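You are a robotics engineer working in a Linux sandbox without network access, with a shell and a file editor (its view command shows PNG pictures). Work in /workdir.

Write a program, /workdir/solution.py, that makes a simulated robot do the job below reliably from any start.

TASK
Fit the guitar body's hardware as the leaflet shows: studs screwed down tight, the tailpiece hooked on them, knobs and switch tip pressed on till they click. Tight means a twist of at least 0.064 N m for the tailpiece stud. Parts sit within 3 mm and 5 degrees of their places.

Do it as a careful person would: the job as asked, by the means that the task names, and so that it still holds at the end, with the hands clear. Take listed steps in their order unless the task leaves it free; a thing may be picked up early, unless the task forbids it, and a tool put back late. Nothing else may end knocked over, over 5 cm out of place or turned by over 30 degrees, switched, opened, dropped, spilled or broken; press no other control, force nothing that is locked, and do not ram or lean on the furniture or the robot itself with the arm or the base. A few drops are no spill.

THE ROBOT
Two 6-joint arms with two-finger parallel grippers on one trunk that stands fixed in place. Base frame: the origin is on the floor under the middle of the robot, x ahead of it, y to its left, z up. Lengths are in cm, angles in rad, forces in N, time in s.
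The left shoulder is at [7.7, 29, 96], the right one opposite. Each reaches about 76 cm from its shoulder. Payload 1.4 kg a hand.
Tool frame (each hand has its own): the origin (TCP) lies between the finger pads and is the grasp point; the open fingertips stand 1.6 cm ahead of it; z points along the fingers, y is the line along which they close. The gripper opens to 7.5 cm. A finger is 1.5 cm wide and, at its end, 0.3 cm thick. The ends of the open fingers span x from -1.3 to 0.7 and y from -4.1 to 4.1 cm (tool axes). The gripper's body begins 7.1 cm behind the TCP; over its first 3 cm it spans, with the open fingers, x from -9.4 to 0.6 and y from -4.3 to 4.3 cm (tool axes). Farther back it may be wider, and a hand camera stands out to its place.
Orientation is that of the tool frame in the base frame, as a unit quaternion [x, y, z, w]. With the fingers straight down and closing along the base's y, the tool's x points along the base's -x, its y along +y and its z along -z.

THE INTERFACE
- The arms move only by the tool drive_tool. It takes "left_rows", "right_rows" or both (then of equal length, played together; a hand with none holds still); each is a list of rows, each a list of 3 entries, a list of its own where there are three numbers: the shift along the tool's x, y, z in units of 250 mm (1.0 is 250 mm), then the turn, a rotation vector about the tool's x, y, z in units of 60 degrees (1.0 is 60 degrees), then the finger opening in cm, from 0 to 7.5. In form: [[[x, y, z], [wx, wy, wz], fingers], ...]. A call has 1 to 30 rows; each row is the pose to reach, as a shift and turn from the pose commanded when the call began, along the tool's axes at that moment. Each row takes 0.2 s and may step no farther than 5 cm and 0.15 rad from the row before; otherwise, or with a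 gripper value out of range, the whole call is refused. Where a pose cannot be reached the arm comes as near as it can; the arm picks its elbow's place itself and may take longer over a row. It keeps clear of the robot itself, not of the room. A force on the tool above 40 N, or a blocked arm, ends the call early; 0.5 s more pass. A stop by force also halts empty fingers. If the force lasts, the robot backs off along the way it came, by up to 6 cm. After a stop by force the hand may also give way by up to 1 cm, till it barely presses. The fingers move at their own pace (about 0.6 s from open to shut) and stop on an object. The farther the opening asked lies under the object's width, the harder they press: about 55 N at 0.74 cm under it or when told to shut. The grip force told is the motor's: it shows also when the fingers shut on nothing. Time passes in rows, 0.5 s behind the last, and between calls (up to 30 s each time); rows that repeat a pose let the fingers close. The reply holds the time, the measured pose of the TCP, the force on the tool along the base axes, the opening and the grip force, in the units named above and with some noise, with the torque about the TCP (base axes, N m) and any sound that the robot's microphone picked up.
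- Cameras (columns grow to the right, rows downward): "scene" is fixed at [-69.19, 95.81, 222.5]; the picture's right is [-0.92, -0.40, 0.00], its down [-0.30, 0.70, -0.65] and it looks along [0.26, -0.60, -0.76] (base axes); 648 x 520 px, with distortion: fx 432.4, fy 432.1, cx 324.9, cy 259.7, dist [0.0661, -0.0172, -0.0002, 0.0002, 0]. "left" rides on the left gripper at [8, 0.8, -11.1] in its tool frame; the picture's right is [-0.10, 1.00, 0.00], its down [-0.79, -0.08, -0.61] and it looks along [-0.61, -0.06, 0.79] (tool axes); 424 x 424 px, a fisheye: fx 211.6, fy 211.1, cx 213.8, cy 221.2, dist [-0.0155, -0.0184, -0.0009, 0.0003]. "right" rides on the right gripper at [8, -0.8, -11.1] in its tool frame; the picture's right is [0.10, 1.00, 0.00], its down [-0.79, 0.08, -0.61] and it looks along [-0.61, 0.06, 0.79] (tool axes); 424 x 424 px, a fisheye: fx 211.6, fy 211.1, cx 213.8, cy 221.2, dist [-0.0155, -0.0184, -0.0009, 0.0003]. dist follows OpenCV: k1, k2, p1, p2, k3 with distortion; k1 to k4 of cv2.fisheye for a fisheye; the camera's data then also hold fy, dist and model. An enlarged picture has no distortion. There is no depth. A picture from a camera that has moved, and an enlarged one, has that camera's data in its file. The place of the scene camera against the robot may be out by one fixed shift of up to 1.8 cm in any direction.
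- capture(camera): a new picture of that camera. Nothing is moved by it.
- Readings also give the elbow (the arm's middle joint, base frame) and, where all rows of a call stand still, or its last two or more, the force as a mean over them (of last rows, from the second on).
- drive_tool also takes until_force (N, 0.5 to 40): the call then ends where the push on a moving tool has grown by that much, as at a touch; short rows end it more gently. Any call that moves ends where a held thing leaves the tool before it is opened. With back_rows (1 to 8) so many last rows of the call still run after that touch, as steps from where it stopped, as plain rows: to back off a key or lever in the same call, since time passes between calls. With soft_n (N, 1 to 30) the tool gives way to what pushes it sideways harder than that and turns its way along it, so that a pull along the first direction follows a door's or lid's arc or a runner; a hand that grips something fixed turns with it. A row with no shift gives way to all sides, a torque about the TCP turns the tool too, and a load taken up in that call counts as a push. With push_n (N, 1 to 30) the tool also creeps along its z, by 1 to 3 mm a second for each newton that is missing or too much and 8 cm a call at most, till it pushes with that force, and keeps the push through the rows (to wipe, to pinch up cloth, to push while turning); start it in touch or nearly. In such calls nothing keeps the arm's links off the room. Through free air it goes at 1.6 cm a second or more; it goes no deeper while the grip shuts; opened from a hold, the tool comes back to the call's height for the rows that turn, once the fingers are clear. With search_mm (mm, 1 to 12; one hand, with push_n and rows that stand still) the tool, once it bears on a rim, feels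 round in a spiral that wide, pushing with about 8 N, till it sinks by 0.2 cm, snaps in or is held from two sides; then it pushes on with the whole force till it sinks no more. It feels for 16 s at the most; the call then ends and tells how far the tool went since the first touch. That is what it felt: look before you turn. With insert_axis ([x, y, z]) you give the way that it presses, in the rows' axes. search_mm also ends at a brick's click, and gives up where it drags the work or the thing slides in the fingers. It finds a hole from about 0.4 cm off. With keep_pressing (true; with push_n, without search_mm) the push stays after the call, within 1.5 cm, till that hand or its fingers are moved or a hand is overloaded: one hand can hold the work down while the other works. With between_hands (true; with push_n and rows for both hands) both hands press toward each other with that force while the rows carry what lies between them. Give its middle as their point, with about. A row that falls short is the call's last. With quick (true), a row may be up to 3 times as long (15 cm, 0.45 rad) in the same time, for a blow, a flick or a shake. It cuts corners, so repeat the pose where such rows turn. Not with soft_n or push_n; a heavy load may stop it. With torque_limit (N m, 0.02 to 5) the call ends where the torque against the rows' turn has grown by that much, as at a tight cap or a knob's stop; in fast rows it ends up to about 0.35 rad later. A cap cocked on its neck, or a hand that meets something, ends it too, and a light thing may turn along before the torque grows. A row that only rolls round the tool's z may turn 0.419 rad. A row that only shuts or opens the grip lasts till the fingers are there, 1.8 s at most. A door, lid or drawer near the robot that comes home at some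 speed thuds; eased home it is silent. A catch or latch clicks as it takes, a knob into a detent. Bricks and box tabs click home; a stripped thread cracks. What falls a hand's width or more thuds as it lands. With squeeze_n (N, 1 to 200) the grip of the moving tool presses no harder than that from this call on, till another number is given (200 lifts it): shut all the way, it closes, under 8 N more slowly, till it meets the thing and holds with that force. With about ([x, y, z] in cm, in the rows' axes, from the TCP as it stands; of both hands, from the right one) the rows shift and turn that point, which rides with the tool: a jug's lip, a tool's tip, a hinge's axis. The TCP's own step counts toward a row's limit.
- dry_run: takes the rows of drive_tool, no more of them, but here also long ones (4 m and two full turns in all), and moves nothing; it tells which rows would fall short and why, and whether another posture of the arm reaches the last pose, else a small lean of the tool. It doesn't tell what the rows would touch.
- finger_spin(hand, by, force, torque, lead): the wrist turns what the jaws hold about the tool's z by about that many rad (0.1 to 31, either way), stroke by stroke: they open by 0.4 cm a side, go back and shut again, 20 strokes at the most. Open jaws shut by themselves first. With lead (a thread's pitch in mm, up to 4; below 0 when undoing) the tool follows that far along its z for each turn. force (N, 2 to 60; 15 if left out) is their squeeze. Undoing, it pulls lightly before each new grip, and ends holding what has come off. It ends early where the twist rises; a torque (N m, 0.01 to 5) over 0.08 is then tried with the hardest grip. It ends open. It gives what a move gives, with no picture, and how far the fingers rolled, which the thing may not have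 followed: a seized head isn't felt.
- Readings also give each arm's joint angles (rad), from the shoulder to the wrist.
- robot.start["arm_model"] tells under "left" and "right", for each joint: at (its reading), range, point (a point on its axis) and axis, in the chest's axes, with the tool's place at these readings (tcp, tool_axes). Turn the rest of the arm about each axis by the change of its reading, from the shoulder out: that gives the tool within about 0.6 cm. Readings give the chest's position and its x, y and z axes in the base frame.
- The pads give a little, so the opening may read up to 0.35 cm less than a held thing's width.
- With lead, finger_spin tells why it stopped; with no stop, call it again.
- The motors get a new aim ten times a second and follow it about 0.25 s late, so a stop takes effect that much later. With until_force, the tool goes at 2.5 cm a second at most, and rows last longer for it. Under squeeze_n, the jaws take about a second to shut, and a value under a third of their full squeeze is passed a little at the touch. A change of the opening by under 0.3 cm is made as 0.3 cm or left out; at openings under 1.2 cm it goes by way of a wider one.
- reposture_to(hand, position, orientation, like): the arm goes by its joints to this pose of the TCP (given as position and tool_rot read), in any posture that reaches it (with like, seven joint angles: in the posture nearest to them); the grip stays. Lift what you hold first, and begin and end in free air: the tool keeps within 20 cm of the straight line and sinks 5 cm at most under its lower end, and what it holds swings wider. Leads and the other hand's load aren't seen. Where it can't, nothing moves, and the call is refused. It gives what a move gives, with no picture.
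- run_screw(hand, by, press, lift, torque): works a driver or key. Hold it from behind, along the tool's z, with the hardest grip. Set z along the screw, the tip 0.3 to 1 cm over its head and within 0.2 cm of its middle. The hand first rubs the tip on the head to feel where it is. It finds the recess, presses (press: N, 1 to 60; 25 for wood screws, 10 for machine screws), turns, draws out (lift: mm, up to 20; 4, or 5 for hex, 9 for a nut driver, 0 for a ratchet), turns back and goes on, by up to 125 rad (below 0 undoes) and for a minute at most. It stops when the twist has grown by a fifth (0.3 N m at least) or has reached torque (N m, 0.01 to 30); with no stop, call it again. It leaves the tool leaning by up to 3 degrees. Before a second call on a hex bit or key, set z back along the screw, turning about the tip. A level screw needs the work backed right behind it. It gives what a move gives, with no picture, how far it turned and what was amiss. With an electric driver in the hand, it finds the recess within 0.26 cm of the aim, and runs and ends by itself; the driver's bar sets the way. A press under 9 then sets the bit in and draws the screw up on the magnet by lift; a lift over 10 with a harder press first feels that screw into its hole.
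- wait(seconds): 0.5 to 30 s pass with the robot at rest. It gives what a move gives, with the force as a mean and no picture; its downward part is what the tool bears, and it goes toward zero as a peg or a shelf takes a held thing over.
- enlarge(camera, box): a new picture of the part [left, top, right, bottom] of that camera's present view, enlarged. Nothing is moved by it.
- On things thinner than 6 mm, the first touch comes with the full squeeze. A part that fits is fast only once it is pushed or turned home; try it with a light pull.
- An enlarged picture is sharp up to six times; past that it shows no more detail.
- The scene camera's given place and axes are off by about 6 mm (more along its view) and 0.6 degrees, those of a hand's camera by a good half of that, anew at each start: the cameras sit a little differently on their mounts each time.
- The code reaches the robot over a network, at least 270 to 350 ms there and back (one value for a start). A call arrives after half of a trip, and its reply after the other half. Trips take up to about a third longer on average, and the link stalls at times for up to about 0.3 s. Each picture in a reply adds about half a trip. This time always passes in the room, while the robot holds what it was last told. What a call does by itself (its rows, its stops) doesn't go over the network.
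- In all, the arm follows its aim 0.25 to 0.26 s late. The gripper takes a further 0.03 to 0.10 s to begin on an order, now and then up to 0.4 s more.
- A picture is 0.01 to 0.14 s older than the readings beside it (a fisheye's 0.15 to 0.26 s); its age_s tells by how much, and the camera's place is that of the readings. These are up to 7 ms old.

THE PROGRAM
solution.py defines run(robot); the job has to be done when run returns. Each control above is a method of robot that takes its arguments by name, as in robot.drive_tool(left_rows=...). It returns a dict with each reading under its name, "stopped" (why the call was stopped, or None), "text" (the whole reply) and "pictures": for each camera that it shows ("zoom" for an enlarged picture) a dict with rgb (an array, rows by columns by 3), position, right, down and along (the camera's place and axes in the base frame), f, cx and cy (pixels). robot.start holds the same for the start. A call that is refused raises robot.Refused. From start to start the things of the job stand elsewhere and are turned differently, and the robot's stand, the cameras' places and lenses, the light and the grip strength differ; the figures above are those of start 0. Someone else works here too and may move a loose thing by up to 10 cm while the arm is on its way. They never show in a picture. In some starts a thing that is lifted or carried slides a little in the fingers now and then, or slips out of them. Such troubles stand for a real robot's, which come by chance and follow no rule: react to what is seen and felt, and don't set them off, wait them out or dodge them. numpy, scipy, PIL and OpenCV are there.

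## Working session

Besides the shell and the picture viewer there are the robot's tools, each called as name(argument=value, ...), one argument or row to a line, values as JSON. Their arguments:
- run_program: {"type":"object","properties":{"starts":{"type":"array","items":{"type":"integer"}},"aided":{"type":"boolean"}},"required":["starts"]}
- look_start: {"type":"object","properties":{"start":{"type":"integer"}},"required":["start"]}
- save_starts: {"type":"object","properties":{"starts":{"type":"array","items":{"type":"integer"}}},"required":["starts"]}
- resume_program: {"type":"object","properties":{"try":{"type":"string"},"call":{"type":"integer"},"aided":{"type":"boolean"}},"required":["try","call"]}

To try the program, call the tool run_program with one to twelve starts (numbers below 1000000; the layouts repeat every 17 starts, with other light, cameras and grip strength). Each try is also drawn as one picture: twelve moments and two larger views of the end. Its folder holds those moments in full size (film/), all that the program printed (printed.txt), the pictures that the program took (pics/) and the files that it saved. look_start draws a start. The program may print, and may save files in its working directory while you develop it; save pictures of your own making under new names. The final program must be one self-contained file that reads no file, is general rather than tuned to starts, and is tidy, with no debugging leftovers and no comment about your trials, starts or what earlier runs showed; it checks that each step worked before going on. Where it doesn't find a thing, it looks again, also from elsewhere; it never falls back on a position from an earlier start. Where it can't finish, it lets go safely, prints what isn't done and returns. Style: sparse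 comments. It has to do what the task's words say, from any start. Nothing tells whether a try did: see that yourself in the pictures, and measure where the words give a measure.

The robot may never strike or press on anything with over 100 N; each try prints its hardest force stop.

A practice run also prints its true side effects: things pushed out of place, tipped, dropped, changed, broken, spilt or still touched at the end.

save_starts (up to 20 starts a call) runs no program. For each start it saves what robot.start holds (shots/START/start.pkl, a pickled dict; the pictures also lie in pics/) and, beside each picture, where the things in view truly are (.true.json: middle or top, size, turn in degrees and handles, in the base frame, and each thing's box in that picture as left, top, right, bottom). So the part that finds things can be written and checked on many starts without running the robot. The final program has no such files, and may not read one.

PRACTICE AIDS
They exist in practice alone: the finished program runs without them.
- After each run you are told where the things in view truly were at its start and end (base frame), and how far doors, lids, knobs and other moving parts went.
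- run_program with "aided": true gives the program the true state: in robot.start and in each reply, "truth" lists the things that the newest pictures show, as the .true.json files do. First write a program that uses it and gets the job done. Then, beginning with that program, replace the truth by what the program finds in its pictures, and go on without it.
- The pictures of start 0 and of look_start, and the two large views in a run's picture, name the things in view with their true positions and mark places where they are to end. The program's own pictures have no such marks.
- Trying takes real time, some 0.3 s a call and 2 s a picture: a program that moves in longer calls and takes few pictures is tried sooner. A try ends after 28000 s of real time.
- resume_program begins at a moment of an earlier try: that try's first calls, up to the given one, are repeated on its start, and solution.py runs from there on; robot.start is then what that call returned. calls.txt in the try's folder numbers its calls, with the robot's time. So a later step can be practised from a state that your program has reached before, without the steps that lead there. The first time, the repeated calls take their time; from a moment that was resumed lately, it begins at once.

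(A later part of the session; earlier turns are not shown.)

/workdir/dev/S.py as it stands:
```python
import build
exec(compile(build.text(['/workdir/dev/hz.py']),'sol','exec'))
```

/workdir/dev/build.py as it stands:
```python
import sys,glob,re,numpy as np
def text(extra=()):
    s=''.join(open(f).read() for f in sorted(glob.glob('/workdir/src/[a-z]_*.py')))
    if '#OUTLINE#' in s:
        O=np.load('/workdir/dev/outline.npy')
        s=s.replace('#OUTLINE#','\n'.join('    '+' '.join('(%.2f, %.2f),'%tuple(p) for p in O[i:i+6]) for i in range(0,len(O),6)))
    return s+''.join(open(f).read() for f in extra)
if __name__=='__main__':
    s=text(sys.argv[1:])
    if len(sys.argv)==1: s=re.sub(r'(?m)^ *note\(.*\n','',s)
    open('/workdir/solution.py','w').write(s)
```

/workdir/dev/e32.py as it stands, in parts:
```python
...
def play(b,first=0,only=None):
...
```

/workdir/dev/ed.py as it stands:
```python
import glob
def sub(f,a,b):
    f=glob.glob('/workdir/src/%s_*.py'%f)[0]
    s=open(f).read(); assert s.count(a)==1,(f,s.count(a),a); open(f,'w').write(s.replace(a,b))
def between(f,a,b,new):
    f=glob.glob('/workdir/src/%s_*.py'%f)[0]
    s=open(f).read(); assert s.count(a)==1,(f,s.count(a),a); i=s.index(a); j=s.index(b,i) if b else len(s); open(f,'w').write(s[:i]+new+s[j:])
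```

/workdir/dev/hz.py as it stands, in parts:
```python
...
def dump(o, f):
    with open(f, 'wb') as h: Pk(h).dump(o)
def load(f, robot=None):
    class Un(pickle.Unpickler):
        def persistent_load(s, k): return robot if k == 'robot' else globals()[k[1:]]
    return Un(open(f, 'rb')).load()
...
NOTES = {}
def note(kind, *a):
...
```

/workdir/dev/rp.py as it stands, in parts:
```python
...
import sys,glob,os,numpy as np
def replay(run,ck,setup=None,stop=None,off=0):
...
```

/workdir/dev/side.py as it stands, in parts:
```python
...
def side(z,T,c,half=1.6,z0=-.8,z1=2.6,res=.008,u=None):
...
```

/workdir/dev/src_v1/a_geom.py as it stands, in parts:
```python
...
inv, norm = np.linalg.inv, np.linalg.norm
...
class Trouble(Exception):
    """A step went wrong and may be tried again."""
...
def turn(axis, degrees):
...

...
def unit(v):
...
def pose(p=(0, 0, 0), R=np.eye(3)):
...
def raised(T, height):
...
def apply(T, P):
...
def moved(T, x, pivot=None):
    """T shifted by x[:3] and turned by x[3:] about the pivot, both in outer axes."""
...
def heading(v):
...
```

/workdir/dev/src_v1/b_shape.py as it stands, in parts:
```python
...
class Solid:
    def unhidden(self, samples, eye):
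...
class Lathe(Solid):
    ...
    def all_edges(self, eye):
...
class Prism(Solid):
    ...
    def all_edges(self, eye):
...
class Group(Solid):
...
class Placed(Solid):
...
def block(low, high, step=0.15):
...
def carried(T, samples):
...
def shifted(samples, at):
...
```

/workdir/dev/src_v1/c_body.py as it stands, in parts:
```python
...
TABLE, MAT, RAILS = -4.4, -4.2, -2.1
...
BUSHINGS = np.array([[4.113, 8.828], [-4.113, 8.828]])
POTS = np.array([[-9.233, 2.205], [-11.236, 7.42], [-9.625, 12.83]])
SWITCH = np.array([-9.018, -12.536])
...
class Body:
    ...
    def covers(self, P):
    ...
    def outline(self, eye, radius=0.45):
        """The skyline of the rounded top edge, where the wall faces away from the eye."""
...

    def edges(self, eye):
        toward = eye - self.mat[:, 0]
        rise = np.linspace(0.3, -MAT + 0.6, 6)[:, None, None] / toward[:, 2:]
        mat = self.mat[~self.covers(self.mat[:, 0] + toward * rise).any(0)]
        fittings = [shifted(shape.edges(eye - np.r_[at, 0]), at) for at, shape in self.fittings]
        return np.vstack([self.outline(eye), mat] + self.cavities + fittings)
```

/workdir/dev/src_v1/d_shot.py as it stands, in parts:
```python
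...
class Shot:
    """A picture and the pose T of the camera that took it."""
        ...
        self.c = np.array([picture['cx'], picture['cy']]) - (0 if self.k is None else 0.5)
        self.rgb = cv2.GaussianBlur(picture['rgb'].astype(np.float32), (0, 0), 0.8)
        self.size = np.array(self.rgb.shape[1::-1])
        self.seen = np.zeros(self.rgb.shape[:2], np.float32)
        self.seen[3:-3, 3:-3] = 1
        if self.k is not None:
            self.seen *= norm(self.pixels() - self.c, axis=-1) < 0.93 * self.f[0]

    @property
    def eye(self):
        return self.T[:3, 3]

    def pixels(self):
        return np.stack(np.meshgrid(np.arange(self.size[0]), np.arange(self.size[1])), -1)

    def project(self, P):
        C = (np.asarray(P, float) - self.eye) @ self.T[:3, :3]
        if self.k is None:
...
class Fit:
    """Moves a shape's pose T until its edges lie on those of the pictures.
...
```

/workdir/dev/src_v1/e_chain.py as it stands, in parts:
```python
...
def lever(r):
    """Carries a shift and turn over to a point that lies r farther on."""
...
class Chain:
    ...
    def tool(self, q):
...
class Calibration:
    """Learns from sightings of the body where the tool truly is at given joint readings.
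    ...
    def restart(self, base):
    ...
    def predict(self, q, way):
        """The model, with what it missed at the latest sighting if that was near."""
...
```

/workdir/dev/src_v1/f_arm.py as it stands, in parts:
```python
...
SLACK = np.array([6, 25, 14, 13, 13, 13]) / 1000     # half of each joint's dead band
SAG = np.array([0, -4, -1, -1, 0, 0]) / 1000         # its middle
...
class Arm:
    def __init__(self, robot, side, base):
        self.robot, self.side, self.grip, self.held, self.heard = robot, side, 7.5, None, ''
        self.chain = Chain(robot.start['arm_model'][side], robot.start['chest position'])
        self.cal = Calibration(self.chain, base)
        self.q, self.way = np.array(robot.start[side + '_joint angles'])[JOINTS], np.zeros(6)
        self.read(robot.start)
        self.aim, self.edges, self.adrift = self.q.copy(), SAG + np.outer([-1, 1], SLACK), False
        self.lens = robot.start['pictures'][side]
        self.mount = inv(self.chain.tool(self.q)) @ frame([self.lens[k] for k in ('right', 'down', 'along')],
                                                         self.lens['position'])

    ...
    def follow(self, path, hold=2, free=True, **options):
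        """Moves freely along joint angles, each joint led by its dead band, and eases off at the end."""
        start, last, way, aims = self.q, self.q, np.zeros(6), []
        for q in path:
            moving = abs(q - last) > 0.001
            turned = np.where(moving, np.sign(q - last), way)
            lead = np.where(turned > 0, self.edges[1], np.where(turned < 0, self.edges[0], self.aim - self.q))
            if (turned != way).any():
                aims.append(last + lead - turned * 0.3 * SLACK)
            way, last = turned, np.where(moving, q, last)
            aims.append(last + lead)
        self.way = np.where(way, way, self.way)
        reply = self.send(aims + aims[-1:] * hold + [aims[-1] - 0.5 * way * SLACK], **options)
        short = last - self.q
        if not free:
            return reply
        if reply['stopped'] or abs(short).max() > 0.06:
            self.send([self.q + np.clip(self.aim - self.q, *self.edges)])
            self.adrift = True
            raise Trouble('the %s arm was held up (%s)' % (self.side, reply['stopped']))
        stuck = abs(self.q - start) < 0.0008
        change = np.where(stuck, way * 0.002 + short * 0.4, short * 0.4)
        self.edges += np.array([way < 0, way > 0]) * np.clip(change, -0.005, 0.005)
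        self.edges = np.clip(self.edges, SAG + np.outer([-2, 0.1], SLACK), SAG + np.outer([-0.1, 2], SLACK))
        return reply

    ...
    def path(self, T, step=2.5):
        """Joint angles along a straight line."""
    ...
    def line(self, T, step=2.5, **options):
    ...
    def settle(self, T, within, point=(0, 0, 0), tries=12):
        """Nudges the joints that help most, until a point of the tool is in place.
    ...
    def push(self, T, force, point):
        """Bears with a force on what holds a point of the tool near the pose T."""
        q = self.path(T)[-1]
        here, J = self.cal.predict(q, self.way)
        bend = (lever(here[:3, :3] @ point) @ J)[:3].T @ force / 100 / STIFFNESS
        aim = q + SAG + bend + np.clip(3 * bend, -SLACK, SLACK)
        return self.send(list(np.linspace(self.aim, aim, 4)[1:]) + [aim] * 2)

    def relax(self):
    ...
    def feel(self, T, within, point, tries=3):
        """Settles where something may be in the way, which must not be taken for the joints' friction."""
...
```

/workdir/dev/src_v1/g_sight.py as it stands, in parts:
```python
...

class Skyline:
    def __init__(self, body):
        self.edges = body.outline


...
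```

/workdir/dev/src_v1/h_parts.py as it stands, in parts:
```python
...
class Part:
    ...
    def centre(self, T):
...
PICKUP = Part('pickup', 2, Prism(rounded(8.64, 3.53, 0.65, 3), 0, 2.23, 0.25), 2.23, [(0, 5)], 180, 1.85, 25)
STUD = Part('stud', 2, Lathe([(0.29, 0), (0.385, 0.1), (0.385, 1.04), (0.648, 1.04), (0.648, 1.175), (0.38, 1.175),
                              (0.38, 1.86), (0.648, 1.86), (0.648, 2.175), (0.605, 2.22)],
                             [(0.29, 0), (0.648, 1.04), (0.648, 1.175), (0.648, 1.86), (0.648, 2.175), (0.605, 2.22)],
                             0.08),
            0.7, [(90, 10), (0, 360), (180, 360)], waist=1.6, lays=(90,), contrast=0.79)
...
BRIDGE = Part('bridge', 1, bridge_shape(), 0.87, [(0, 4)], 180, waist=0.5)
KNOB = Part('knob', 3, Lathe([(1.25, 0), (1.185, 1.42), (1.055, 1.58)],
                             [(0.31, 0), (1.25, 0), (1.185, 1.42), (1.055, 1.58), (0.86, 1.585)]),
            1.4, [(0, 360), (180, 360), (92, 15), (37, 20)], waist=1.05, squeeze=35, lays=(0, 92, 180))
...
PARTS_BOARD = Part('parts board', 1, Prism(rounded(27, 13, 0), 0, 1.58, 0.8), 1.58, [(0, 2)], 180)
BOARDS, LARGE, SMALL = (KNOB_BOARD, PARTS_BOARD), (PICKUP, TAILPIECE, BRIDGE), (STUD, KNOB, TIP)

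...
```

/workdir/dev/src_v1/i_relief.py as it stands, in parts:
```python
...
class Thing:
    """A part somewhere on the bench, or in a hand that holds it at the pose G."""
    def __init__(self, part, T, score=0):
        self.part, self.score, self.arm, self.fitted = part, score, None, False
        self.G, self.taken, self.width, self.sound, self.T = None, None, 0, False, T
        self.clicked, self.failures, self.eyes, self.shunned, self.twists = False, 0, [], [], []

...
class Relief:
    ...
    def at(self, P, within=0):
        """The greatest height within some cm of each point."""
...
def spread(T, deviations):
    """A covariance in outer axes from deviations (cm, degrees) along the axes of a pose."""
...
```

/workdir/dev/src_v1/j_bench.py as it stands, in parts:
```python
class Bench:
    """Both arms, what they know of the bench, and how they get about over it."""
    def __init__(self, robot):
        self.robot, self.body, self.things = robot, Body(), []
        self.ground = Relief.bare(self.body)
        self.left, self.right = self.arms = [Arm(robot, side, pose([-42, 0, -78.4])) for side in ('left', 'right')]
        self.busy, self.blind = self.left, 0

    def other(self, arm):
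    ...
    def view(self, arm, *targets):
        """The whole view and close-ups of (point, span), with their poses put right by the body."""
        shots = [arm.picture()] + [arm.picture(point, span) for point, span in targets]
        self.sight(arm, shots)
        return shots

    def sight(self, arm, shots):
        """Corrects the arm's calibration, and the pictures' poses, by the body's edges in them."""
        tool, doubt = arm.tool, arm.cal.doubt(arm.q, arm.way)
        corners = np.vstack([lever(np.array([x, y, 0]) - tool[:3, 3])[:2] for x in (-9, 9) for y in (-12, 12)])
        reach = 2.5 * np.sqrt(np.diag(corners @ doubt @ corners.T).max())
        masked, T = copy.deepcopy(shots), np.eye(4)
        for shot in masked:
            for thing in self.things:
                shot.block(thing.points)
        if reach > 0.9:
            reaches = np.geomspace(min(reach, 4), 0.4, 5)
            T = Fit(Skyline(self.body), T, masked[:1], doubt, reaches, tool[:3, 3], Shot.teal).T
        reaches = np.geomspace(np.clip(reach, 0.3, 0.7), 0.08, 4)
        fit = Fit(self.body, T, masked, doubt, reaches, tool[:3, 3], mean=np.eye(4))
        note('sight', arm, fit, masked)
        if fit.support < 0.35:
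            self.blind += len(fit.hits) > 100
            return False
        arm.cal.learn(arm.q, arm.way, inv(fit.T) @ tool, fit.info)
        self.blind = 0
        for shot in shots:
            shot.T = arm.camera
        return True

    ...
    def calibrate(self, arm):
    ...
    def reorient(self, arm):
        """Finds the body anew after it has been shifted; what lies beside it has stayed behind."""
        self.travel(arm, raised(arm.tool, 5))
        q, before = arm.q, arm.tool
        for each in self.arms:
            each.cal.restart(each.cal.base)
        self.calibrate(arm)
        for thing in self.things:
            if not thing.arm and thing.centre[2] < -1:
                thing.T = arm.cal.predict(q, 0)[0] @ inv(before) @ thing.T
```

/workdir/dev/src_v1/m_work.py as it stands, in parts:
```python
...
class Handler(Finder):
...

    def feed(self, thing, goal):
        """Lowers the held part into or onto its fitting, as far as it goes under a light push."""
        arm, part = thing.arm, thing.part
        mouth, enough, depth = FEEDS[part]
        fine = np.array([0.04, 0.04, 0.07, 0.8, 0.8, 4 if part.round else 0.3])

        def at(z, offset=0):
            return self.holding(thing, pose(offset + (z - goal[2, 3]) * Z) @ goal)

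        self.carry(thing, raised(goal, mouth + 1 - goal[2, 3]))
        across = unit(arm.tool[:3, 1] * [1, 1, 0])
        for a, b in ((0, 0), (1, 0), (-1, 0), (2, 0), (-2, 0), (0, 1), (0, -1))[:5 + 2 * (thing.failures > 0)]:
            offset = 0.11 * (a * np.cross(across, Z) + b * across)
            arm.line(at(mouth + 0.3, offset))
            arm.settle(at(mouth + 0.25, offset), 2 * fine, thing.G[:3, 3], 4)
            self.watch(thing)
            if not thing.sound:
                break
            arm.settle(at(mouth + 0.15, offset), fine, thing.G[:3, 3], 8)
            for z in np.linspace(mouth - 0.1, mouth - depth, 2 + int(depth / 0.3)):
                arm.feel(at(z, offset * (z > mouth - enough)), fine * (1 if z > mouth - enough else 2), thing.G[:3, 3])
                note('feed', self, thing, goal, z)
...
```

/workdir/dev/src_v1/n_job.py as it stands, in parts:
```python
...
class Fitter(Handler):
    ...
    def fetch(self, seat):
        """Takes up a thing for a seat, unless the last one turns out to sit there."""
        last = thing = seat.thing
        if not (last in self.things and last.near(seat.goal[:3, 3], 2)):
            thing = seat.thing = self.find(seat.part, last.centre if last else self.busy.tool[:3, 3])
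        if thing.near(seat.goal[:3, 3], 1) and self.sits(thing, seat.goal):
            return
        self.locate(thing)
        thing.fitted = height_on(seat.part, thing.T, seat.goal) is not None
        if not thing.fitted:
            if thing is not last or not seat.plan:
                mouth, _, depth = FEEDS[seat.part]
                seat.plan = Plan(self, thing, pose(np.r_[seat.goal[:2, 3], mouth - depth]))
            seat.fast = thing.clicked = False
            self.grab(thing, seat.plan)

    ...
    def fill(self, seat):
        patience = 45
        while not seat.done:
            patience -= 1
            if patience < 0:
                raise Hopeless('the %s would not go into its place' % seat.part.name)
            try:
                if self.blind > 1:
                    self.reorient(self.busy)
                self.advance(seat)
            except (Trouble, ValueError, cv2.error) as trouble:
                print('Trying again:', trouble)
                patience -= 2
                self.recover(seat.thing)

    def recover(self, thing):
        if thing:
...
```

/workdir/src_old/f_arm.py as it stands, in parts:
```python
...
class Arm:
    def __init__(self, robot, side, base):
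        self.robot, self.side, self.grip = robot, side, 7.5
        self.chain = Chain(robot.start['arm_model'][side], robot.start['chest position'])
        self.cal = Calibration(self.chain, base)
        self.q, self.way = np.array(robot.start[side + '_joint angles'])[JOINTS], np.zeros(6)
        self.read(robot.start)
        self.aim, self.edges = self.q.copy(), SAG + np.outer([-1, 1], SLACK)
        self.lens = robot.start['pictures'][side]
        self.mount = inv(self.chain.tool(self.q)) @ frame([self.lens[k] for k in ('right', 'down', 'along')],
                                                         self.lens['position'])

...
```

```bash
cd /workdir/dev; cat > /tmp/p.py <<'E'
from ed import *
between('c','    def edges(self, eye):\n        toward','\n\n\n' ,'''    def own_edges(self, eye):
        fittings = [shifted(shape.edges(eye - np.r_[at, 0]), at) for at, shape in self.fittings]
        return np.vstack([self.outline(eye)] + self.cavities + fittings)

    def mat_edges(self, eye):
        toward = eye - self.mat[:, 0]
        rise = np.linspace(0.3, -MAT + 0.6, 6)[:, None, None] / toward[:, 2:]
        return self.mat[~self.covers(self.mat[:, 0] + toward * rise).any(0)]

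    def edges(self, eye):
        return np.vstack([self.own_edges(eye), self.mat_edges(eye)])''')
sub('g','''class Skyline:
    def __init__(self, body):
        self.edges = body.outline
''','''class Sketch:
    """A shape that is nothing but some edges."""

    def __init__(self, edges):
        self.edges = edges
''')
sub('e','''    @property
    def shoulder(self):''','''    def shift(self, D):
        self.base, self.sightings = D @ self.base, [(q, way, D @ T, W) for q, way, T, W in self.sightings]

    @property
    def shoulder(self):''')
sub('f','''self.aim, self.edges, self.adrift = self.q.copy(), SAG + np.outer([-1, 1], SLACK), False''',
'''self.aim, self.edges = self.q.copy(), SAG + np.outer([-1, 1], SLACK)
        self.adrift = self.leant = False''')
sub('f','''        if not free:
            return reply
''','''        if not free:
            self.leant = True
            return reply
''')
sub('f','''            self.adrift = True
            raise Trouble('the %s arm was held up''','''            self.adrift = self.leant = True
            raise Trouble('the %s arm was held up''')
sub('f','''        q = self.path(T)[-1]
''','''        q, self.leant = self.path(T)[-1], True
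''')
sub('j','''self.busy, self.blind = self.left, 0
''','''self.busy, self.blind, self.play = self.left, 0, np.zeros((6, 6))
''')
between('j','''        self.sight(arm, shots)
        return shots
''','''        note('sight', arm''','''        if arm.leant:
            self.play, arm.leant = spread(np.eye(4), [0.2, 0.2, 0, 0, 0, 0.5]), False
        if self.play.any():
            self.trace(arm, shots)
        self.sight(arm, shots)
        return shots

    def align(self, arm, shots, edges):
        """Fits edges of the body to pictures; gives the fit, its prior, and the pictures without the parts."""
        pivot, masked, T = arm.tool[:3, 3], copy.deepcopy(shots), np.eye(4)
        for shot in masked:
            for thing in self.things:
                shot.block(thing.points)
        doubt = arm.cal.doubt(arm.q, arm.way) + lever(pivot) @ self.play @ lever(pivot).T
        corners = np.vstack([lever(np.array([x, y, 0]) - pivot)[:2] for x in (-9, 9) for y in (-12, 12)])
        reach = 2.5 * np.sqrt(np.diag(corners @ doubt @ corners.T).max())
        if reach > 0.9:
            reaches = np.geomspace(min(reach, 4), 0.4, 5)
            T = Fit(Sketch(self.body.outline), T, masked[:1], doubt, reaches, pivot, Shot.teal).T
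        reaches = np.geomspace(np.clip(reach, 0.3, 0.7), 0.08, 4)
        return Fit(Sketch(edges), T, masked, doubt, reaches, pivot, mean=np.eye(4)), doubt, masked

    def trace(self, arm, shots):
        """Follows the body as the work pushes it over the mat; `play` is the covariance of its place there."""
        (top, doubt, masked), pivot = self.align(arm, shots, self.body.own_edges), arm.tool[:3, 3]
        doubt = inv(top.info + inv(doubt)) + arm.cal.NOISE + lever(pivot) @ self.play @ lever(pivot).T
        mat = Fit(Sketch(self.body.mat_edges), top.T, masked, doubt, np.geomspace(0.6, 0.08, 4), pivot)
        gain = self.play @ lever(pivot).T @ inv(doubt)
        note('trace', self, top, mat, gain @ mat.x)
        if top.support > 0.35 and mat.support > 0.6:
            self.play -= gain @ (doubt - inv(mat.info + inv(doubt))) @ gain.T
            D = moved(np.eye(4), gain @ mat.x)
            self.shift(D)
            for each in self.arms:
                each.cal.shift(D)
            for shot in shots:
                shot.T = arm.camera

    def shift(self, D):
        """Moves the mat and what lies beside the body."""
        self.body.mat = carried(D, self.body.mat)
        for thing in self.things:
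            if not thing.arm and thing.centre[2] < -1:
                thing.T = D @ thing.T

    def sight(self, arm, shots):
        """Corrects the arm's calibration, and the pictures' poses, by the edges of the body and the mat."""
        fit, _, masked = self.align(arm, shots, self.body.edges)
''')
sub('j','inv(fit.T) @ tool, fit.info)','inv(fit.T) @ arm.tool, fit.info)')
between('j','''        q, before = arm.q, arm.tool
''',None,'''        q, before = arm.q, arm.tool
        self.play, arm.leant = 0 * self.play, False
        for each in self.arms:
            each.cal.restart(each.cal.base)
        self.calibrate(arm)
        D = arm.cal.predict(q, 0)[0] @ inv(before)
        self.shift(pose(D[:3, 3] * [1, 1, 0], turn(Z, heading(D[:3, 0]))))


''')
sub('m','''        across = unit(arm.tool[:3, 1] * [1, 1, 0])
''','''        across = unit(arm.tool[:3, 1] * [1, 1, 0])
        if part is STUD:
            mouth = np.clip(self.touch(thing, at(mouth, 0.55 * across)), mouth - 0.4, mouth + 0.4)
''')
sub('m','''    def feed(self, thing, goal):''','''    def touch(self, thing, H):
        """The height that the held thing seems to have when it is set down lightly from the tool pose H."""
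        arm, point = thing.arm, thing.G[:3, 3]
        arm.line(raised(H, 0.35))
        arm.settle(raised(H, 0.3), [0.1, 0.1, 0.15, 2, 2, 8], point, 4)
        arm.feel(H, [0.15, 0.15, 0.07, 2, 2, 8], point)
        arm.push(H, -3 * Z, point)
        arm.relax()
        height = thing.T[2, 3]
        note('touch', self, thing, H)
        arm.line(raised(arm.tool, 0.4))
        return height

    def feed(self, thing, goal):''')
sub('n','''            if patience < 0:
                raise''','''            if patience < 0 and seat.thing and seat.thing.clicked:
                return
            if patience < 0:
                raise''')
E
PYTHONPATH=$PYTHONPATH:. python3 /tmp/p.py; tail -c 300 ../src/c_body.py; tail -20 ../src/j_bench.py; grep -n Skyline ../src/*
cat > u2.py <<'E'
# passive trace over a logged run
import sys, glob, os, numpy as np, copy
import build, rp
N={'__name__':'new'}; exec(compile(build.text(['/workdir/dev/hz.py']),'new','exec'),N)
def setup(G,b):
    G['print']=lambda *a,**k:None
    class Shadow(N['Bench']):
        def __init__(s): s.body=N['Body'](); s.play=np.zeros((6,6)); s.D=np.eye(4); s.arms=[]
        def shift(s,D): s.body.mat=N['carried'](D,s.body.mat); s.D=D@s.D
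    sh=Shadow(); push,follow,sight=G['Arm'].push,G['Arm'].follow,G['Bench'].sight
    def p(a,*x): a.leant=True; return push(a,*x)
    def f(a,*x,**k):
        if not k.get('free',True): a.leant=True
        return follow(a,*x,**k)
    out=[]
    def tr(s,top,mat,d): out.append((top.support,len(top.hits),mat.support,len(mat.hits)))
    N['NOTES']['trace']=tr
    def si(s,arm,shots):
        j=getattr(arm,'leant',False)
        if j: sh.play=N['spread'](np.eye(4),[.2,.2,0,0,0,.5]); arm.leant=False
        if sh.play.any():
            sh.things=s.things; sh.trace(arm,copy.deepcopy(shots))
            print('%4d %s%s top %.2f/%3d mat %.2f/%2d'%(s.robot.n,arm.side[0],'*' if j else ' ',*out[-1]),np.round(sh.D[:2,3],2),'%.2f'%N['heading'](sh.D[:3,0]),'sd',np.round(np.sqrt(np.diag(sh.play))[[0,1,5]]*[1,1,57],2))
        return sight(s,arm,shots)
    G['Arm'].push,G['Arm'].follow,G['Bench'].sight=p,f,si
rp.replay(sys.argv[1],None,setup)
E
nproc; for r in 064 065 066 067 068 069 062; do PYTHONPATH=$PYTHONPATH:. timeout 550 python3 u2.py $r > /tmp/u2_$r.txt 2>&1 & done; wait; cat /tmp/u2_069.txt
```

```text
f, eye):
        toward = eye - self.mat[:, 0]
        rise = np.linspace(0.3, -MAT + 0.6, 6)[:, None, None] / toward[:, 2:]
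        return self.mat[~self.covers(self.mat[:, 0] + toward * rise).any(0)]

    def edges(self, eye):
        return np.vstack([self.own_edges(eye), self.mat_edges(eye)])


                             ([-9, 4 * side, 5], -20, 10), ([-8, 8 * side, 6], 30, -25)):
            H = pose(p, facing(yaw * side, tilt))
            q = arm.cal.postures(H)
            if arm.chain.room(q) > 0.1 and arm.chain.apart(q, Fingers(7.5).points()) > 4:
                self.travel(arm, H, 3)
                self.view(arm)
                found = found or self.find_fingers(arm)

    def reorient(self, arm):
        """Finds the body anew after it has been shifted; what lies beside it has stayed behind."""
        self.travel(arm, raised(arm.tool, 5))
        q, before = arm.q, arm.tool
        self.play, arm.leant = 0 * self.play, False
        for each in self.arms:
            each.cal.restart(each.cal.base)
        self.calibrate(arm)
        D = arm.cal.predict(q, 0)[0] @ inv(before)
        self.shift(pose(D[:3, 3] * [1, 1, 0], turn(Z, heading(D[:3, 0]))))


2
 153 r* top 0.64/301 mat 0.41/ 6 [0. 0.] 0.00 sd [0.2 0.2 0.5]
 157 r  top 0.63/343 mat 0.77/12 [0.   0.02] -0.18 sd [0.2  0.07 0.24]
 159 r  top 0.69/305 mat 0.95/59 [0.04 0.02] -0.00 sd [0.08 0.05 0.14]
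 163 l  top 0.62/477 mat 0.97/41 [0.03 0.  ] -0.00 sd [0.05 0.04 0.1 ]
 166 l  top 0.69/ 92 mat 0.97/29 [0.01 0.01] -0.00 sd [0.04 0.04 0.09]
 170 l  top 0.70/132 mat 0.97/27 [0.02 0.02] -0.02 sd [0.04 0.04 0.08]
 174 r  top 0.55/343 mat 0.97/65 [0.02 0.01] -0.03 sd [0.03 0.03 0.07]
 177 r  top 0.63/278 mat 0.97/36 [0.02 0.  ] -0.04 sd [0.03 0.03 0.07]
 183 r  top 0.63/ 25 mat 0.96/33 [ 0.02 -0.01] -0.04 sd [0.03 0.03 0.07]
 187 r  top 0.48/ 64 mat 0.81/26 [ 0.03 -0.02] -0.05 sd [0.03 0.03 0.07]
 200 r  top 0.61/366 mat 0.00/ 0 [ 0.03 -0.02] -0.05 sd [0.03 0.03 0.07]
 203 r  top 0.57/367 mat 0.00/ 0 [ 0.03 -0.02] -0.05 sd [0.03 0.03 0.07]
 227 r* top 0.61/318 mat 0.00/ 0 [ 0.03 -0.02] -0.05 sd [0.2 0.2 0.5]
 231 r  top 0.61/344 mat 0.00/ 0 [ 0.03 -0.02] -0.05 sd [0.2 0.2 0.5]
 236 l  top 0.91/ 18 mat 0.91/20 [-0.02  0.06] -0.02 sd [0.1  0.08 0.35]
 240 l  top 0.55/143 mat 0.79/12 [-0.01  0.17] -0.09 sd [0.09 0.08 0.3 ]
 252 l  top 0.58/176 mat 0.49/ 6 [-0.01  0.17] -0.09 sd [0.09 0.08 0.3 ]
 261 l  top 0.54/149 mat 0.76/10 [-0.04  0.17] -0.16 sd [0.06 0.07 0.19]
 266 l  top 0.54/286 mat 0.95/27 [-0.04  0.17] -0.16 sd [0.04 0.07 0.12]
 279 l  top 0.74/366 mat 0.96/32 [-0.02  0.08] -0.06 sd [0.03 0.05 0.1 ]
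 282 l  top 0.74/332 mat 0.96/30 [-0.01  0.04] -0.03 sd [0.03 0.04 0.09]
 302 l* top 0.73/311 mat 0.98/29 [ 0.   -0.06] 0.02 sd [0.07 0.08 0.18]
 308 l  top 0.73/267 mat 0.41/ 5 [ 0.   -0.06] 0.02 sd [0.07 0.08 0.18]
 365 l* top 0.73/253 mat 0.98/28 [ 0.03 -0.05] 0.18 sd [0.08 0.06 0.19]
 369 l  top 0.51/188 mat 0.92/19 [-0.01 -0.06] 0.13 sd [0.06 0.05 0.16]
 373 l  top 0.72/ 38 mat 0.93/23 [-0.   -0.05] 0.13 sd [0.06 0.05 0.14]
 377 l  top 0.00/  0 mat 0.50/ 6 [-0.   -0.05] 0.13 sd [0.06 0.05 0.14]
 380 l  top 0.53/162 mat 0.95/42 [ 0.01 -0.03] 0.11 sd [0.05 0.04 0.12]
 382 l  top 0.00/  0 mat 0.97/40 [ 0.01 -0.03] 0.11 sd [0.05 0.04 0.12]
 391 l  top 0.63/ 46 mat 0.97/36 [ 0.02 -0.02] 0.09 sd [0.05 0.04 0.11]
 395 l  top 0.76/ 28 mat 0.89/37 [ 0.01 -0.02] 0.07 sd [0.04 0.04 0.1 ]
 409 l  top 0.72/322 mat 0.97/29 [ 0.01 -0.02] 0.08 sd [0.04 0.04 0.09]
 414 l  top 0.69/306 mat 0.98/25 [ 0.01 -0.02] 0.07 sd [0.03 0.04 0.08]
 422 l* top 0.71/277 mat 0.96/23 [ 0.02 -0.02] 0.05 sd [0.07 0.2  0.23]
 428 l  top 0.77/249 mat 0.66/ 8 [ 0.03 -0.11] 0.04 sd [0.05 0.12 0.16]
 488 l* top 0.79/197 mat 0.98/25 [-0.01 -0.09] -0.10 sd [0.08 0.07 0.2 ]
 492 l  top 0.70/149 mat 0.90/58 [ 0.02 -0.  ] 0.09 sd [0.06 0.05 0.14]
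 495 l  top 0.76/ 82 mat 0.92/41 [0.02 0.  ] 0.03 sd [0.05 0.04 0.12]
 499 l  top 0.89/ 28 mat 0.95/34 [0.03 0.01] 0.04 sd [0.05 0.03 0.11]
 511 l  top 0.71/354 mat 0.00/ 0 [0.03 0.01] 0.04 sd [0.05 0.03 0.11]
 517 l  top 0.71/293 mat 0.00/ 0 [0.03 0.01] 0.04 sd [0.05 0.03 0.11]
 540 l* top 0.72/282 mat 0.00/ 0 [0.03 0.01] 0.04 sd [0.2 0.2 0.5]
 544 l  top 0.70/351 mat 0.00/ 0 [0.03 0.01] 0.04 sd [0.2 0.2 0.5]
 547 l  top 0.92/ 31 mat 0.96/40 [-0.01  0.05] -0.03 sd [0.1  0.11 0.24]
 551 l  top 0.92/ 21 mat 0.98/23 [-0.02  0.07] -0.04 sd [0.09 0.08 0.21]
 564 l  top 0.80/185 mat 0.00/ 0 [-0.02  0.07] -0.04 sd [0.09 0.08 0.21]
 568 l  top 0.81/161 mat 0.00/ 0 [-0.02  0.07] -0.04 sd [0.09 0.08 0.21]
 595 l* top 0.74/138 mat 0.00/ 0 [-0.02  0.07] -0.04 sd [0.2 0.2 0.5]
 599 l  top 0.79/149 mat 0.00/ 0 [-0.02  0.07] -0.04 sd [0.2 0.2 0.5]
 603 r  top 0.72/ 14 mat 0.96/32 [-0.04  0.07] 0.05 sd [0.13 0.14 0.37]
 607 r  top 0.80/ 33 mat 0.96/31 [-0.03  0.03] -0.00 sd [0.1  0.11 0.3 ]
 619 r  top 0.79/134 mat 0.97/23 [-0.01 -0.  ] -0.04 sd [0.05 0.1  0.16]
 626 r  top 0.78/ 83 mat 0.97/23 [-0.   -0.03] -0.05 sd [0.04 0.1  0.13]
 647 r* top 0.73/ 54 mat 0.99/23 [-0.   -0.07] -0.00 sd [0.06 0.16 0.25]
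 656 r* top 0.77/ 63 mat 0.99/23 [ 0.03 -0.11] 0.06 sd [0.06 0.16 0.23]
 659 r  top 0.91/ 19 mat 0.98/19 [ 0.02 -0.14] 0.03 sd [0.05 0.07 0.17]
 664 r  top 0.56/ 23 mat 0.94/48 [-0.05 -0.1 ] -0.13 sd [0.05 0.06 0.14]
 678 r  top 0.76/ 93 mat 0.96/19 [-0.03 -0.11] -0.13 sd [0.04 0.06 0.12]
 682 r  top 0.80/ 71 mat 0.99/19 [-0.03 -0.11] -0.14 sd [0.03 0.06 0.11]
 705 r* top 0.75/ 57 mat 0.96/19 [-0.02 -0.16] -0.04 sd [0.07 0.15 0.3 ]
 714 r* top 0.79/ 80 mat 0.95/19 [-0.   -0.17] -0.05 sd [0.07 0.15 0.3 ]
 717 r  top 0.53/ 72 mat 0.90/36 [ 0.02 -0.17] 0.06 sd [0.06 0.11 0.22]
 721 r  top 0.47/ 35 mat 0.90/38 [ 0.04 -0.19] 0.14 sd [0.05 0.1  0.19]
 724 r  top 0.54/ 74 mat 0.88/42 [ 0.03 -0.18] 0.14 sd [0.05 0.09 0.16]
 728 r  top 0.54/ 84 mat 0.96/49 [ 0.04 -0.13] 0.14 sd [0.04 0.08 0.14]
 741 r  top 0.72/ 64 mat 0.46/ 6 [ 0.04 -0.13] 0.14 sd [0.04 0.08 0.14]
 748 r  top 0.81/ 68 mat 0.31/ 4 [ 0.04 -0.13] 0.14 sd [0.04 0.08 0.14]
 770 r* top 0.93/ 27 mat 0.33/ 4 [ 0.04 -0.13] 0.14 sd [0.2 0.2 0.5]
 779 r* top 0.82/ 32 mat 0.49/ 6 [ 0.04 -0.13] 0.14 sd [0.2 0.2 0.5]
 783 r  top 0.65/ 64 mat 0.92/25 [ 0.07 -0.03] -0.02 sd [0.09 0.08 0.32]
 788 l  top 0.62/ 59 mat 0.96/20 [ 0.1  -0.01] -0.01 sd [0.07 0.06 0.26]
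 802 l  top 0.80/ 48 mat 0.98/48 [ 0.06 -0.01] 0.08 sd [0.04 0.04 0.12]
 809 l  top 0.85/ 56 mat 0.55/ 7 [ 0.06 -0.01] 0.08 sd [0.04 0.04 0.12]
 813 l  top 0.74/ 42 mat 0.96/27 [0.06 0.  ] 0.08 sd [0.04 0.03 0.11]
 826 l  top 0.91/ 74 mat 0.98/30 [ 0.06 -0.01] 0.06 sd [0.04 0.03 0.09]
 835 l* top 0.90/ 41 mat 0.87/11 [ 0.07 -0.02] 0.08 sd [0.1  0.06 0.24]
 840 l  top 0.85/ 35 mat 0.97/47 [ 0.05 -0.02] 0.04 sd [0.06 0.04 0.17]
 849 l  top 0.69/172 mat 0.89/28 [ 0.04 -0.02] -0.03 sd [0.05 0.04 0.11]
 852 l  top 0.67/160 mat 0.89/27 [ 0.05 -0.01] -0.04 sd [0.04 0.03 0.09]
 868 l* top 0.61/138 mat 0.98/21 [0.08 0.  ] -0.02 sd [0.08 0.07 0.21]
 876 l* top 0.68/133 mat 0.99/24 [0.07 0.02] 0.04 sd [0.08 0.07 0.19]
 878 l  top 0.77/127 mat 0.98/37 [ 0.06 -0.  ] -0.02 sd [0.06 0.06 0.14]
 883 l  top 0.84/ 74 mat 0.99/37 [ 0.04 -0.02] -0.03 sd [0.04 0.05 0.11]
 893 l  top 0.80/112 mat 0.98/33 [ 0.03 -0.02] -0.03 sd [0.04 0.04 0.1 ]
 896 l  top 0.78/ 81 mat 0.96/27 [ 0.03 -0.01] -0.03 sd [0.03 0.04 0.09]
 899 l  top 0.76/134 mat 0.98/31 [ 0.03 -0.01] -0.03 sd [0.03 0.04 0.09]
```

```bash
cd /workdir/dev; cat > /tmp/p.py <<'E'
from ed import *
sub('j','''    def align(self, arm, shots, edges):
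        """Fits edges of the body to pictures; gives the fit, its prior, and the pictures without the parts."""
        pivot, masked, T = arm.tool[:3, 3], copy.deepcopy(shots), np.eye(4)
        for shot in masked:
            for thing in self.things:
                shot.block(thing.points)
''','''    def align(self, arm, shots, edges):
        """Fits edges of the body, and the parts that are fast on it, to pictures.

        Gives the fit, its prior, and the pictures with all other parts masked.
        """
        pivot, masked, T, marks = arm.tool[:3, 3], copy.deepcopy(shots), np.eye(4), []
        for thing in self.things:
            if thing.fitted and thing.home is not None and thing.part in LANDMARKS:
                marks.append(Placed(thing.part.shape, thing.home))
            else:
                for shot in masked:
                    shot.block(thing.points)
''')
sub('j','Fit(Sketch(edges), T, masked','Fit(Sketch(edges, marks), T, masked')
sub('g','''    """A shape that is nothing but some edges."""

    def __init__(self, edges):
        self.edges = edges
''','''    """A shape made of the edges that a function gives, and of solids that stand out of the body's top."""

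    def __init__(self, lines, solids=()):
        self.lines, self.group = lines, Group(*solids) if solids else None

    def edges(self, eye):
        if not self.group:
            return self.lines(eye)
        samples = self.group.all_edges(eye)[::3]
        return self.group.unhidden(np.vstack([self.lines(eye), samples[samples[:, 0, 2] > 0]]), eye)
''')
sub('h','''BOARDS, LARGE''','''LANDMARKS = PICKUP, BRIDGE, KNOB
BOARDS, LARGE''')
sub('i','self.part, self.score, self.arm, self.fitted = part, score, None, False','self.part, self.score, self.arm, self.fitted, self.home = part, score, None, False, None')
sub('n','''                self.recover(seat.thing)
''','''                self.recover(seat.thing)
        seat.thing.home = seat.goal
''')
sub('n','''            seat.fast = thing.clicked = False
''','''            seat.fast, thing.clicked, thing.home = False, False, None
''')
E
PYTHONPATH=$PYTHONPATH:. python3 /tmp/p.py
cat > u3.py <<'E'
# record all sightings of a logged run (arm state, things, shots) for offline experiments
import sys, glob, os, numpy as np, copy, pickle
import rp
out=[]
def setup(G,b):
    G['print']=lambda *a,**k:None
    push,follow,sight=G['Arm'].push,G['Arm'].follow,G['Bench'].sight
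    def p(a,*x): a.leant=True; return push(a,*x)
    def f(a,*x,**k):
        if not k.get('free',True): a.leant=True
        return follow(a,*x,**k)
    def si(s,arm,shots):
        j=getattr(arm,'leant',False); arm.leant=False
        home={id(t.thing):t.goal for t in s.seats if t.done}
        rec=dict(n=s.robot.n,side=arm.side,jolt=j,tool=arm.tool,doubt=arm.cal.doubt(arm.q,arm.way),
          things=[(t.part.name,t.T,t.fitted,home.get(id(t)),bool(t.arm)) for t in s.things],
          shots=[{k:(v.astype(np.float16) if k=='rgb' else v>0.5 if k=='seen' else copy.copy(v)) for k,v in h.__dict__.items()} for h in shots])
        r=sight(s,arm,shots); rec['after']=arm.tool; out.append(rec); return r
    G['Arm'].push,G['Arm'].follow,G['Bench'].sight=p,f,si
rp.replay(sys.argv[1],None,setup)
pickle.dump(out,open('/tmp/sight_%s.pkl'%sys.argv[1],'wb')); print(len(out))
E
for r in 064 065 066 067 068 062; do echo $r; awk '{print}' /tmp/u2_$r.txt | tr -d '[]' | awk '{x=$(NF-6);y=$(NF-5);a=$(NF-4); if(x*x+y*y>m*m)m=sqrt(x*x+y*y); if(a*a>b*b)b=a; s+=x*x+y*y;n++} END{print n,"max",m,b,"rms",sqrt(s/n)}'; done
(for r in 064 065 066 062; do PYTHONPATH=$PYTHONPATH:. python3 u3.py $r; done) & (for r in 067 068 069; do PYTHONPATH=$PYTHONPATH:. python3 u3.py $r; done); wait; ls -la /tmp/sight*
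```

```text
064
76 max 0.17 0.22 rms 0.0635051
065
83 max 0.230217 0.30 rms 0.103505
066
78 max 0.247386 0.44 rms 0.0985081
067
70 max 0.31305 0.29 rms 0.0785493
068
80 max 0.139284 -0.43 rms 0.0741788
062
81 max 0.202237 -0.32 rms 0.0897527
98
99
103
110
102
114
109
-rw-r--r-- 1 agent agent 234263758 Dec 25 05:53 /tmp/sight_062.pkl
-rw-r--r-- 1 agent agent 220406720 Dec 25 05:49 /tmp/sight_064.pkl
-rw-r--r-- 1 agent agent 236779624 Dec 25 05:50 /tmp/sight_065.pkl
-rw-r--r-- 1 agent agent 229223565 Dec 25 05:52 /tmp/sight_066.pkl
-rw-r--r-- 1 agent agent 215371701 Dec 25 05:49 /tmp/sight_067.pkl
-rw-r--r-- 1 agent agent 234264753 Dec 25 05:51 /tmp/sight_068.pkl
-rw-r--r-- 1 agent agent 245599542 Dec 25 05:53 /tmp/sight_069.pkl
```

```bash
cd /workdir/dev; cat > u4.py <<'E'
import sys, pickle, types
from S import *
import S
PARTS={p.name:p for p in BOARDS+LARGE+SMALL}
def shots_of(rec):
    out=[]
    for d in rec['shots']:
        s=Shot.__new__(Shot); s.__dict__.update(d); s.rgb=d['rgb'].astype(np.float32); s.seen=d['seen'].astype(np.float32); out.append(s)
    return out
def run(name,verbose=False,kick=None):
    R=pickle.load(open('/tmp/sight_%s.pkl'%name,'rb'))
    b=Bench.__new__(Bench); b.body=Body(); b.play=np.zeros((6,6)); b.arms=[]; W=[np.eye(4)]; last=[]; errs=[]
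    def shift(D): b.body.mat=carried(D,b.body.mat); W[0]=D@W[0]
    b.shift=shift; S.NOTES['trace']=lambda s,top,mat,d: last.append((top.support,len(top.hits),mat.support,len(mat.hits)))
    jolts=0
    for rec in R:
        if rec['jolt']:
            b.play=spread(np.eye(4),[.2,.2,0,0,0,.5]); jolts+=1
            if kick and jolts%3==0: shift(pose(np.r_[kick[:2],0],turn(Z,kick[2])))
        if not b.play.any(): continue
        b.things=[]
        for n,T,fitted,home,held in rec['things']:
            t=Thing(PARTS[n],W[0]@T if held or T[2,3]<-1.5 else T); t.fitted,t.home=fitted,home; b.things.append(t)
        shots=shots_of(rec)
        for s in shots: s.T=W[0]@s.T
        cal=types.SimpleNamespace(doubt=lambda *a:rec['doubt'],NOISE=Calibration.NOISE)
        arm=types.SimpleNamespace(tool=W[0]@rec['tool'],cal=cal,q=0,way=0,camera=None)
        b.trace(arm,shots)
        e=norm(apply(W[0],np.c_[np.r_[POTS,[SWITCH],BUSHINGS],np.zeros(6)])[:,:2]-np.r_[POTS,[SWITCH],BUSHINGS],axis=1).max(); errs.append(e)
        if verbose: print('%4d %s%s top %.2f/%3d mat %.2f/%2d'%(rec['n'],rec['side'][0],'*' if rec['jolt'] else ' ',*last[-1]),np.round(W[0][:2,3],2),'%.2f'%heading(W[0][:3,0]),'e %.2f'%e,'KICK' if kick and rec['jolt'] and jolts%3==0 else '')
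    return np.array(errs),np.array(last)
if __name__=='__main__':
    S.LANDMARKS=eval(sys.argv[1])
    for r in sys.argv[2:]:
        t=time.time(); e,l=run(r); print(sys.argv[1],r,'rms %.3f max %.2f late rms %.3f'%(np.sqrt((e**2).mean()),e.max(),np.sqrt((e[len(e)//2:]**2).mean())),'top 10%% %.2f'%np.percentile(l[l[:,1]>50,0],10),'%.0fs'%(time.time()-t))
E
export PYTHONPATH=$PYTHONPATH:.; R="062 064 065 066 067 068 069"; (python3 u4.py "()" $R > /tmp/a1; python3 u4.py "(PICKUP,KNOB)" $R > /tmp/a2) & (python3 u4.py "(PICKUP,BRIDGE,KNOB)" $R > /tmp/a3; python3 u4.py "(PICKUP,BRIDGE,KNOB,STUD)" $R >/tmp/a4); wait; cat /tmp/a[1-4]
```

```text
() 062 rms 0.151 max 0.36 late rms 0.179 top 10% 0.62 4s
() 064 rms 0.082 max 0.16 late rms 0.091 top 10% 0.55 4s
() 065 rms 0.158 max 0.34 late rms 0.182 top 10% 0.55 4s
() 066 rms 0.150 max 0.42 late rms 0.197 top 10% 0.57 4s
() 067 rms 0.099 max 0.41 late rms 0.128 top 10% 0.63 3s
() 068 rms 0.136 max 0.24 late rms 0.173 top 10% 0.57 4s
() 069 rms 0.129 max 0.30 late rms 0.162 top 10% 0.55 4s
(PICKUP,KNOB) 062 rms 0.151 max 0.41 late rms 0.183 top 10% 0.59 6s
(PICKUP,KNOB) 064 rms 0.095 max 0.33 late rms 0.118 top 10% 0.52 6s
(PICKUP,KNOB) 065 rms 0.172 max 0.42 late rms 0.213 top 10% 0.50 6s
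(PICKUP,KNOB) 066 rms 0.165 max 0.49 late rms 0.219 top 10% 0.54 5s
(PICKUP,KNOB) 067 rms 0.088 max 0.21 late rms 0.112 top 10% 0.63 5s
(PICKUP,KNOB) 068 rms 0.138 max 0.31 late rms 0.178 top 10% 0.52 5s
(PICKUP,KNOB) 069 rms 0.136 max 0.32 late rms 0.173 top 10% 0.52 6s
(PICKUP,BRIDGE,KNOB) 062 rms 0.148 max 0.37 late rms 0.179 top 10% 0.57 6s
(PICKUP,BRIDGE,KNOB) 064 rms 0.089 max 0.31 late rms 0.109 top 10% 0.48 6s
(PICKUP,BRIDGE,KNOB) 065 rms 0.170 max 0.42 late rms 0.210 top 10% 0.49 7s
(PICKUP,BRIDGE,KNOB) 066 rms 0.172 max 0.49 late rms 0.230 top 10% 0.52 6s
(PICKUP,BRIDGE,KNOB) 067 rms 0.089 max 0.21 late rms 0.113 top 10% 0.60 6s
(PICKUP,BRIDGE,KNOB) 068 rms 0.139 max 0.31 late rms 0.179 top 10% 0.51 6s
(PICKUP,BRIDGE,KNOB) 069 rms 0.122 max 0.26 late rms 0.150 top 10% 0.52 7s
(PICKUP,BRIDGE,KNOB,STUD) 062 rms 0.149 max 0.38 late rms 0.181 top 10% 0.56 7s
(PICKUP,BRIDGE,KNOB,STUD) 064 rms 0.090 max 0.31 late rms 0.111 top 10% 0.48 7s
(PICKUP,BRIDGE,KNOB,STUD) 065 rms 0.177 max 0.43 late rms 0.217 top 10% 0.49 8s
(PICKUP,BRIDGE,KNOB,STUD) 066 rms 0.171 max 0.49 late rms 0.229 top 10% 0.52 7s
(PICKUP,BRIDGE,KNOB,STUD) 067 rms 0.091 max 0.21 late rms 0.116 top 10% 0.59 6s
(PICKUP,BRIDGE,KNOB,STUD) 068 rms 0.141 max 0.31 late rms 0.182 top 10% 0.52 7s
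(PICKUP,BRIDGE,KNOB,STUD) 069 rms 0.119 max 0.27 late rms 0.147 top 10% 0.52 8s
```

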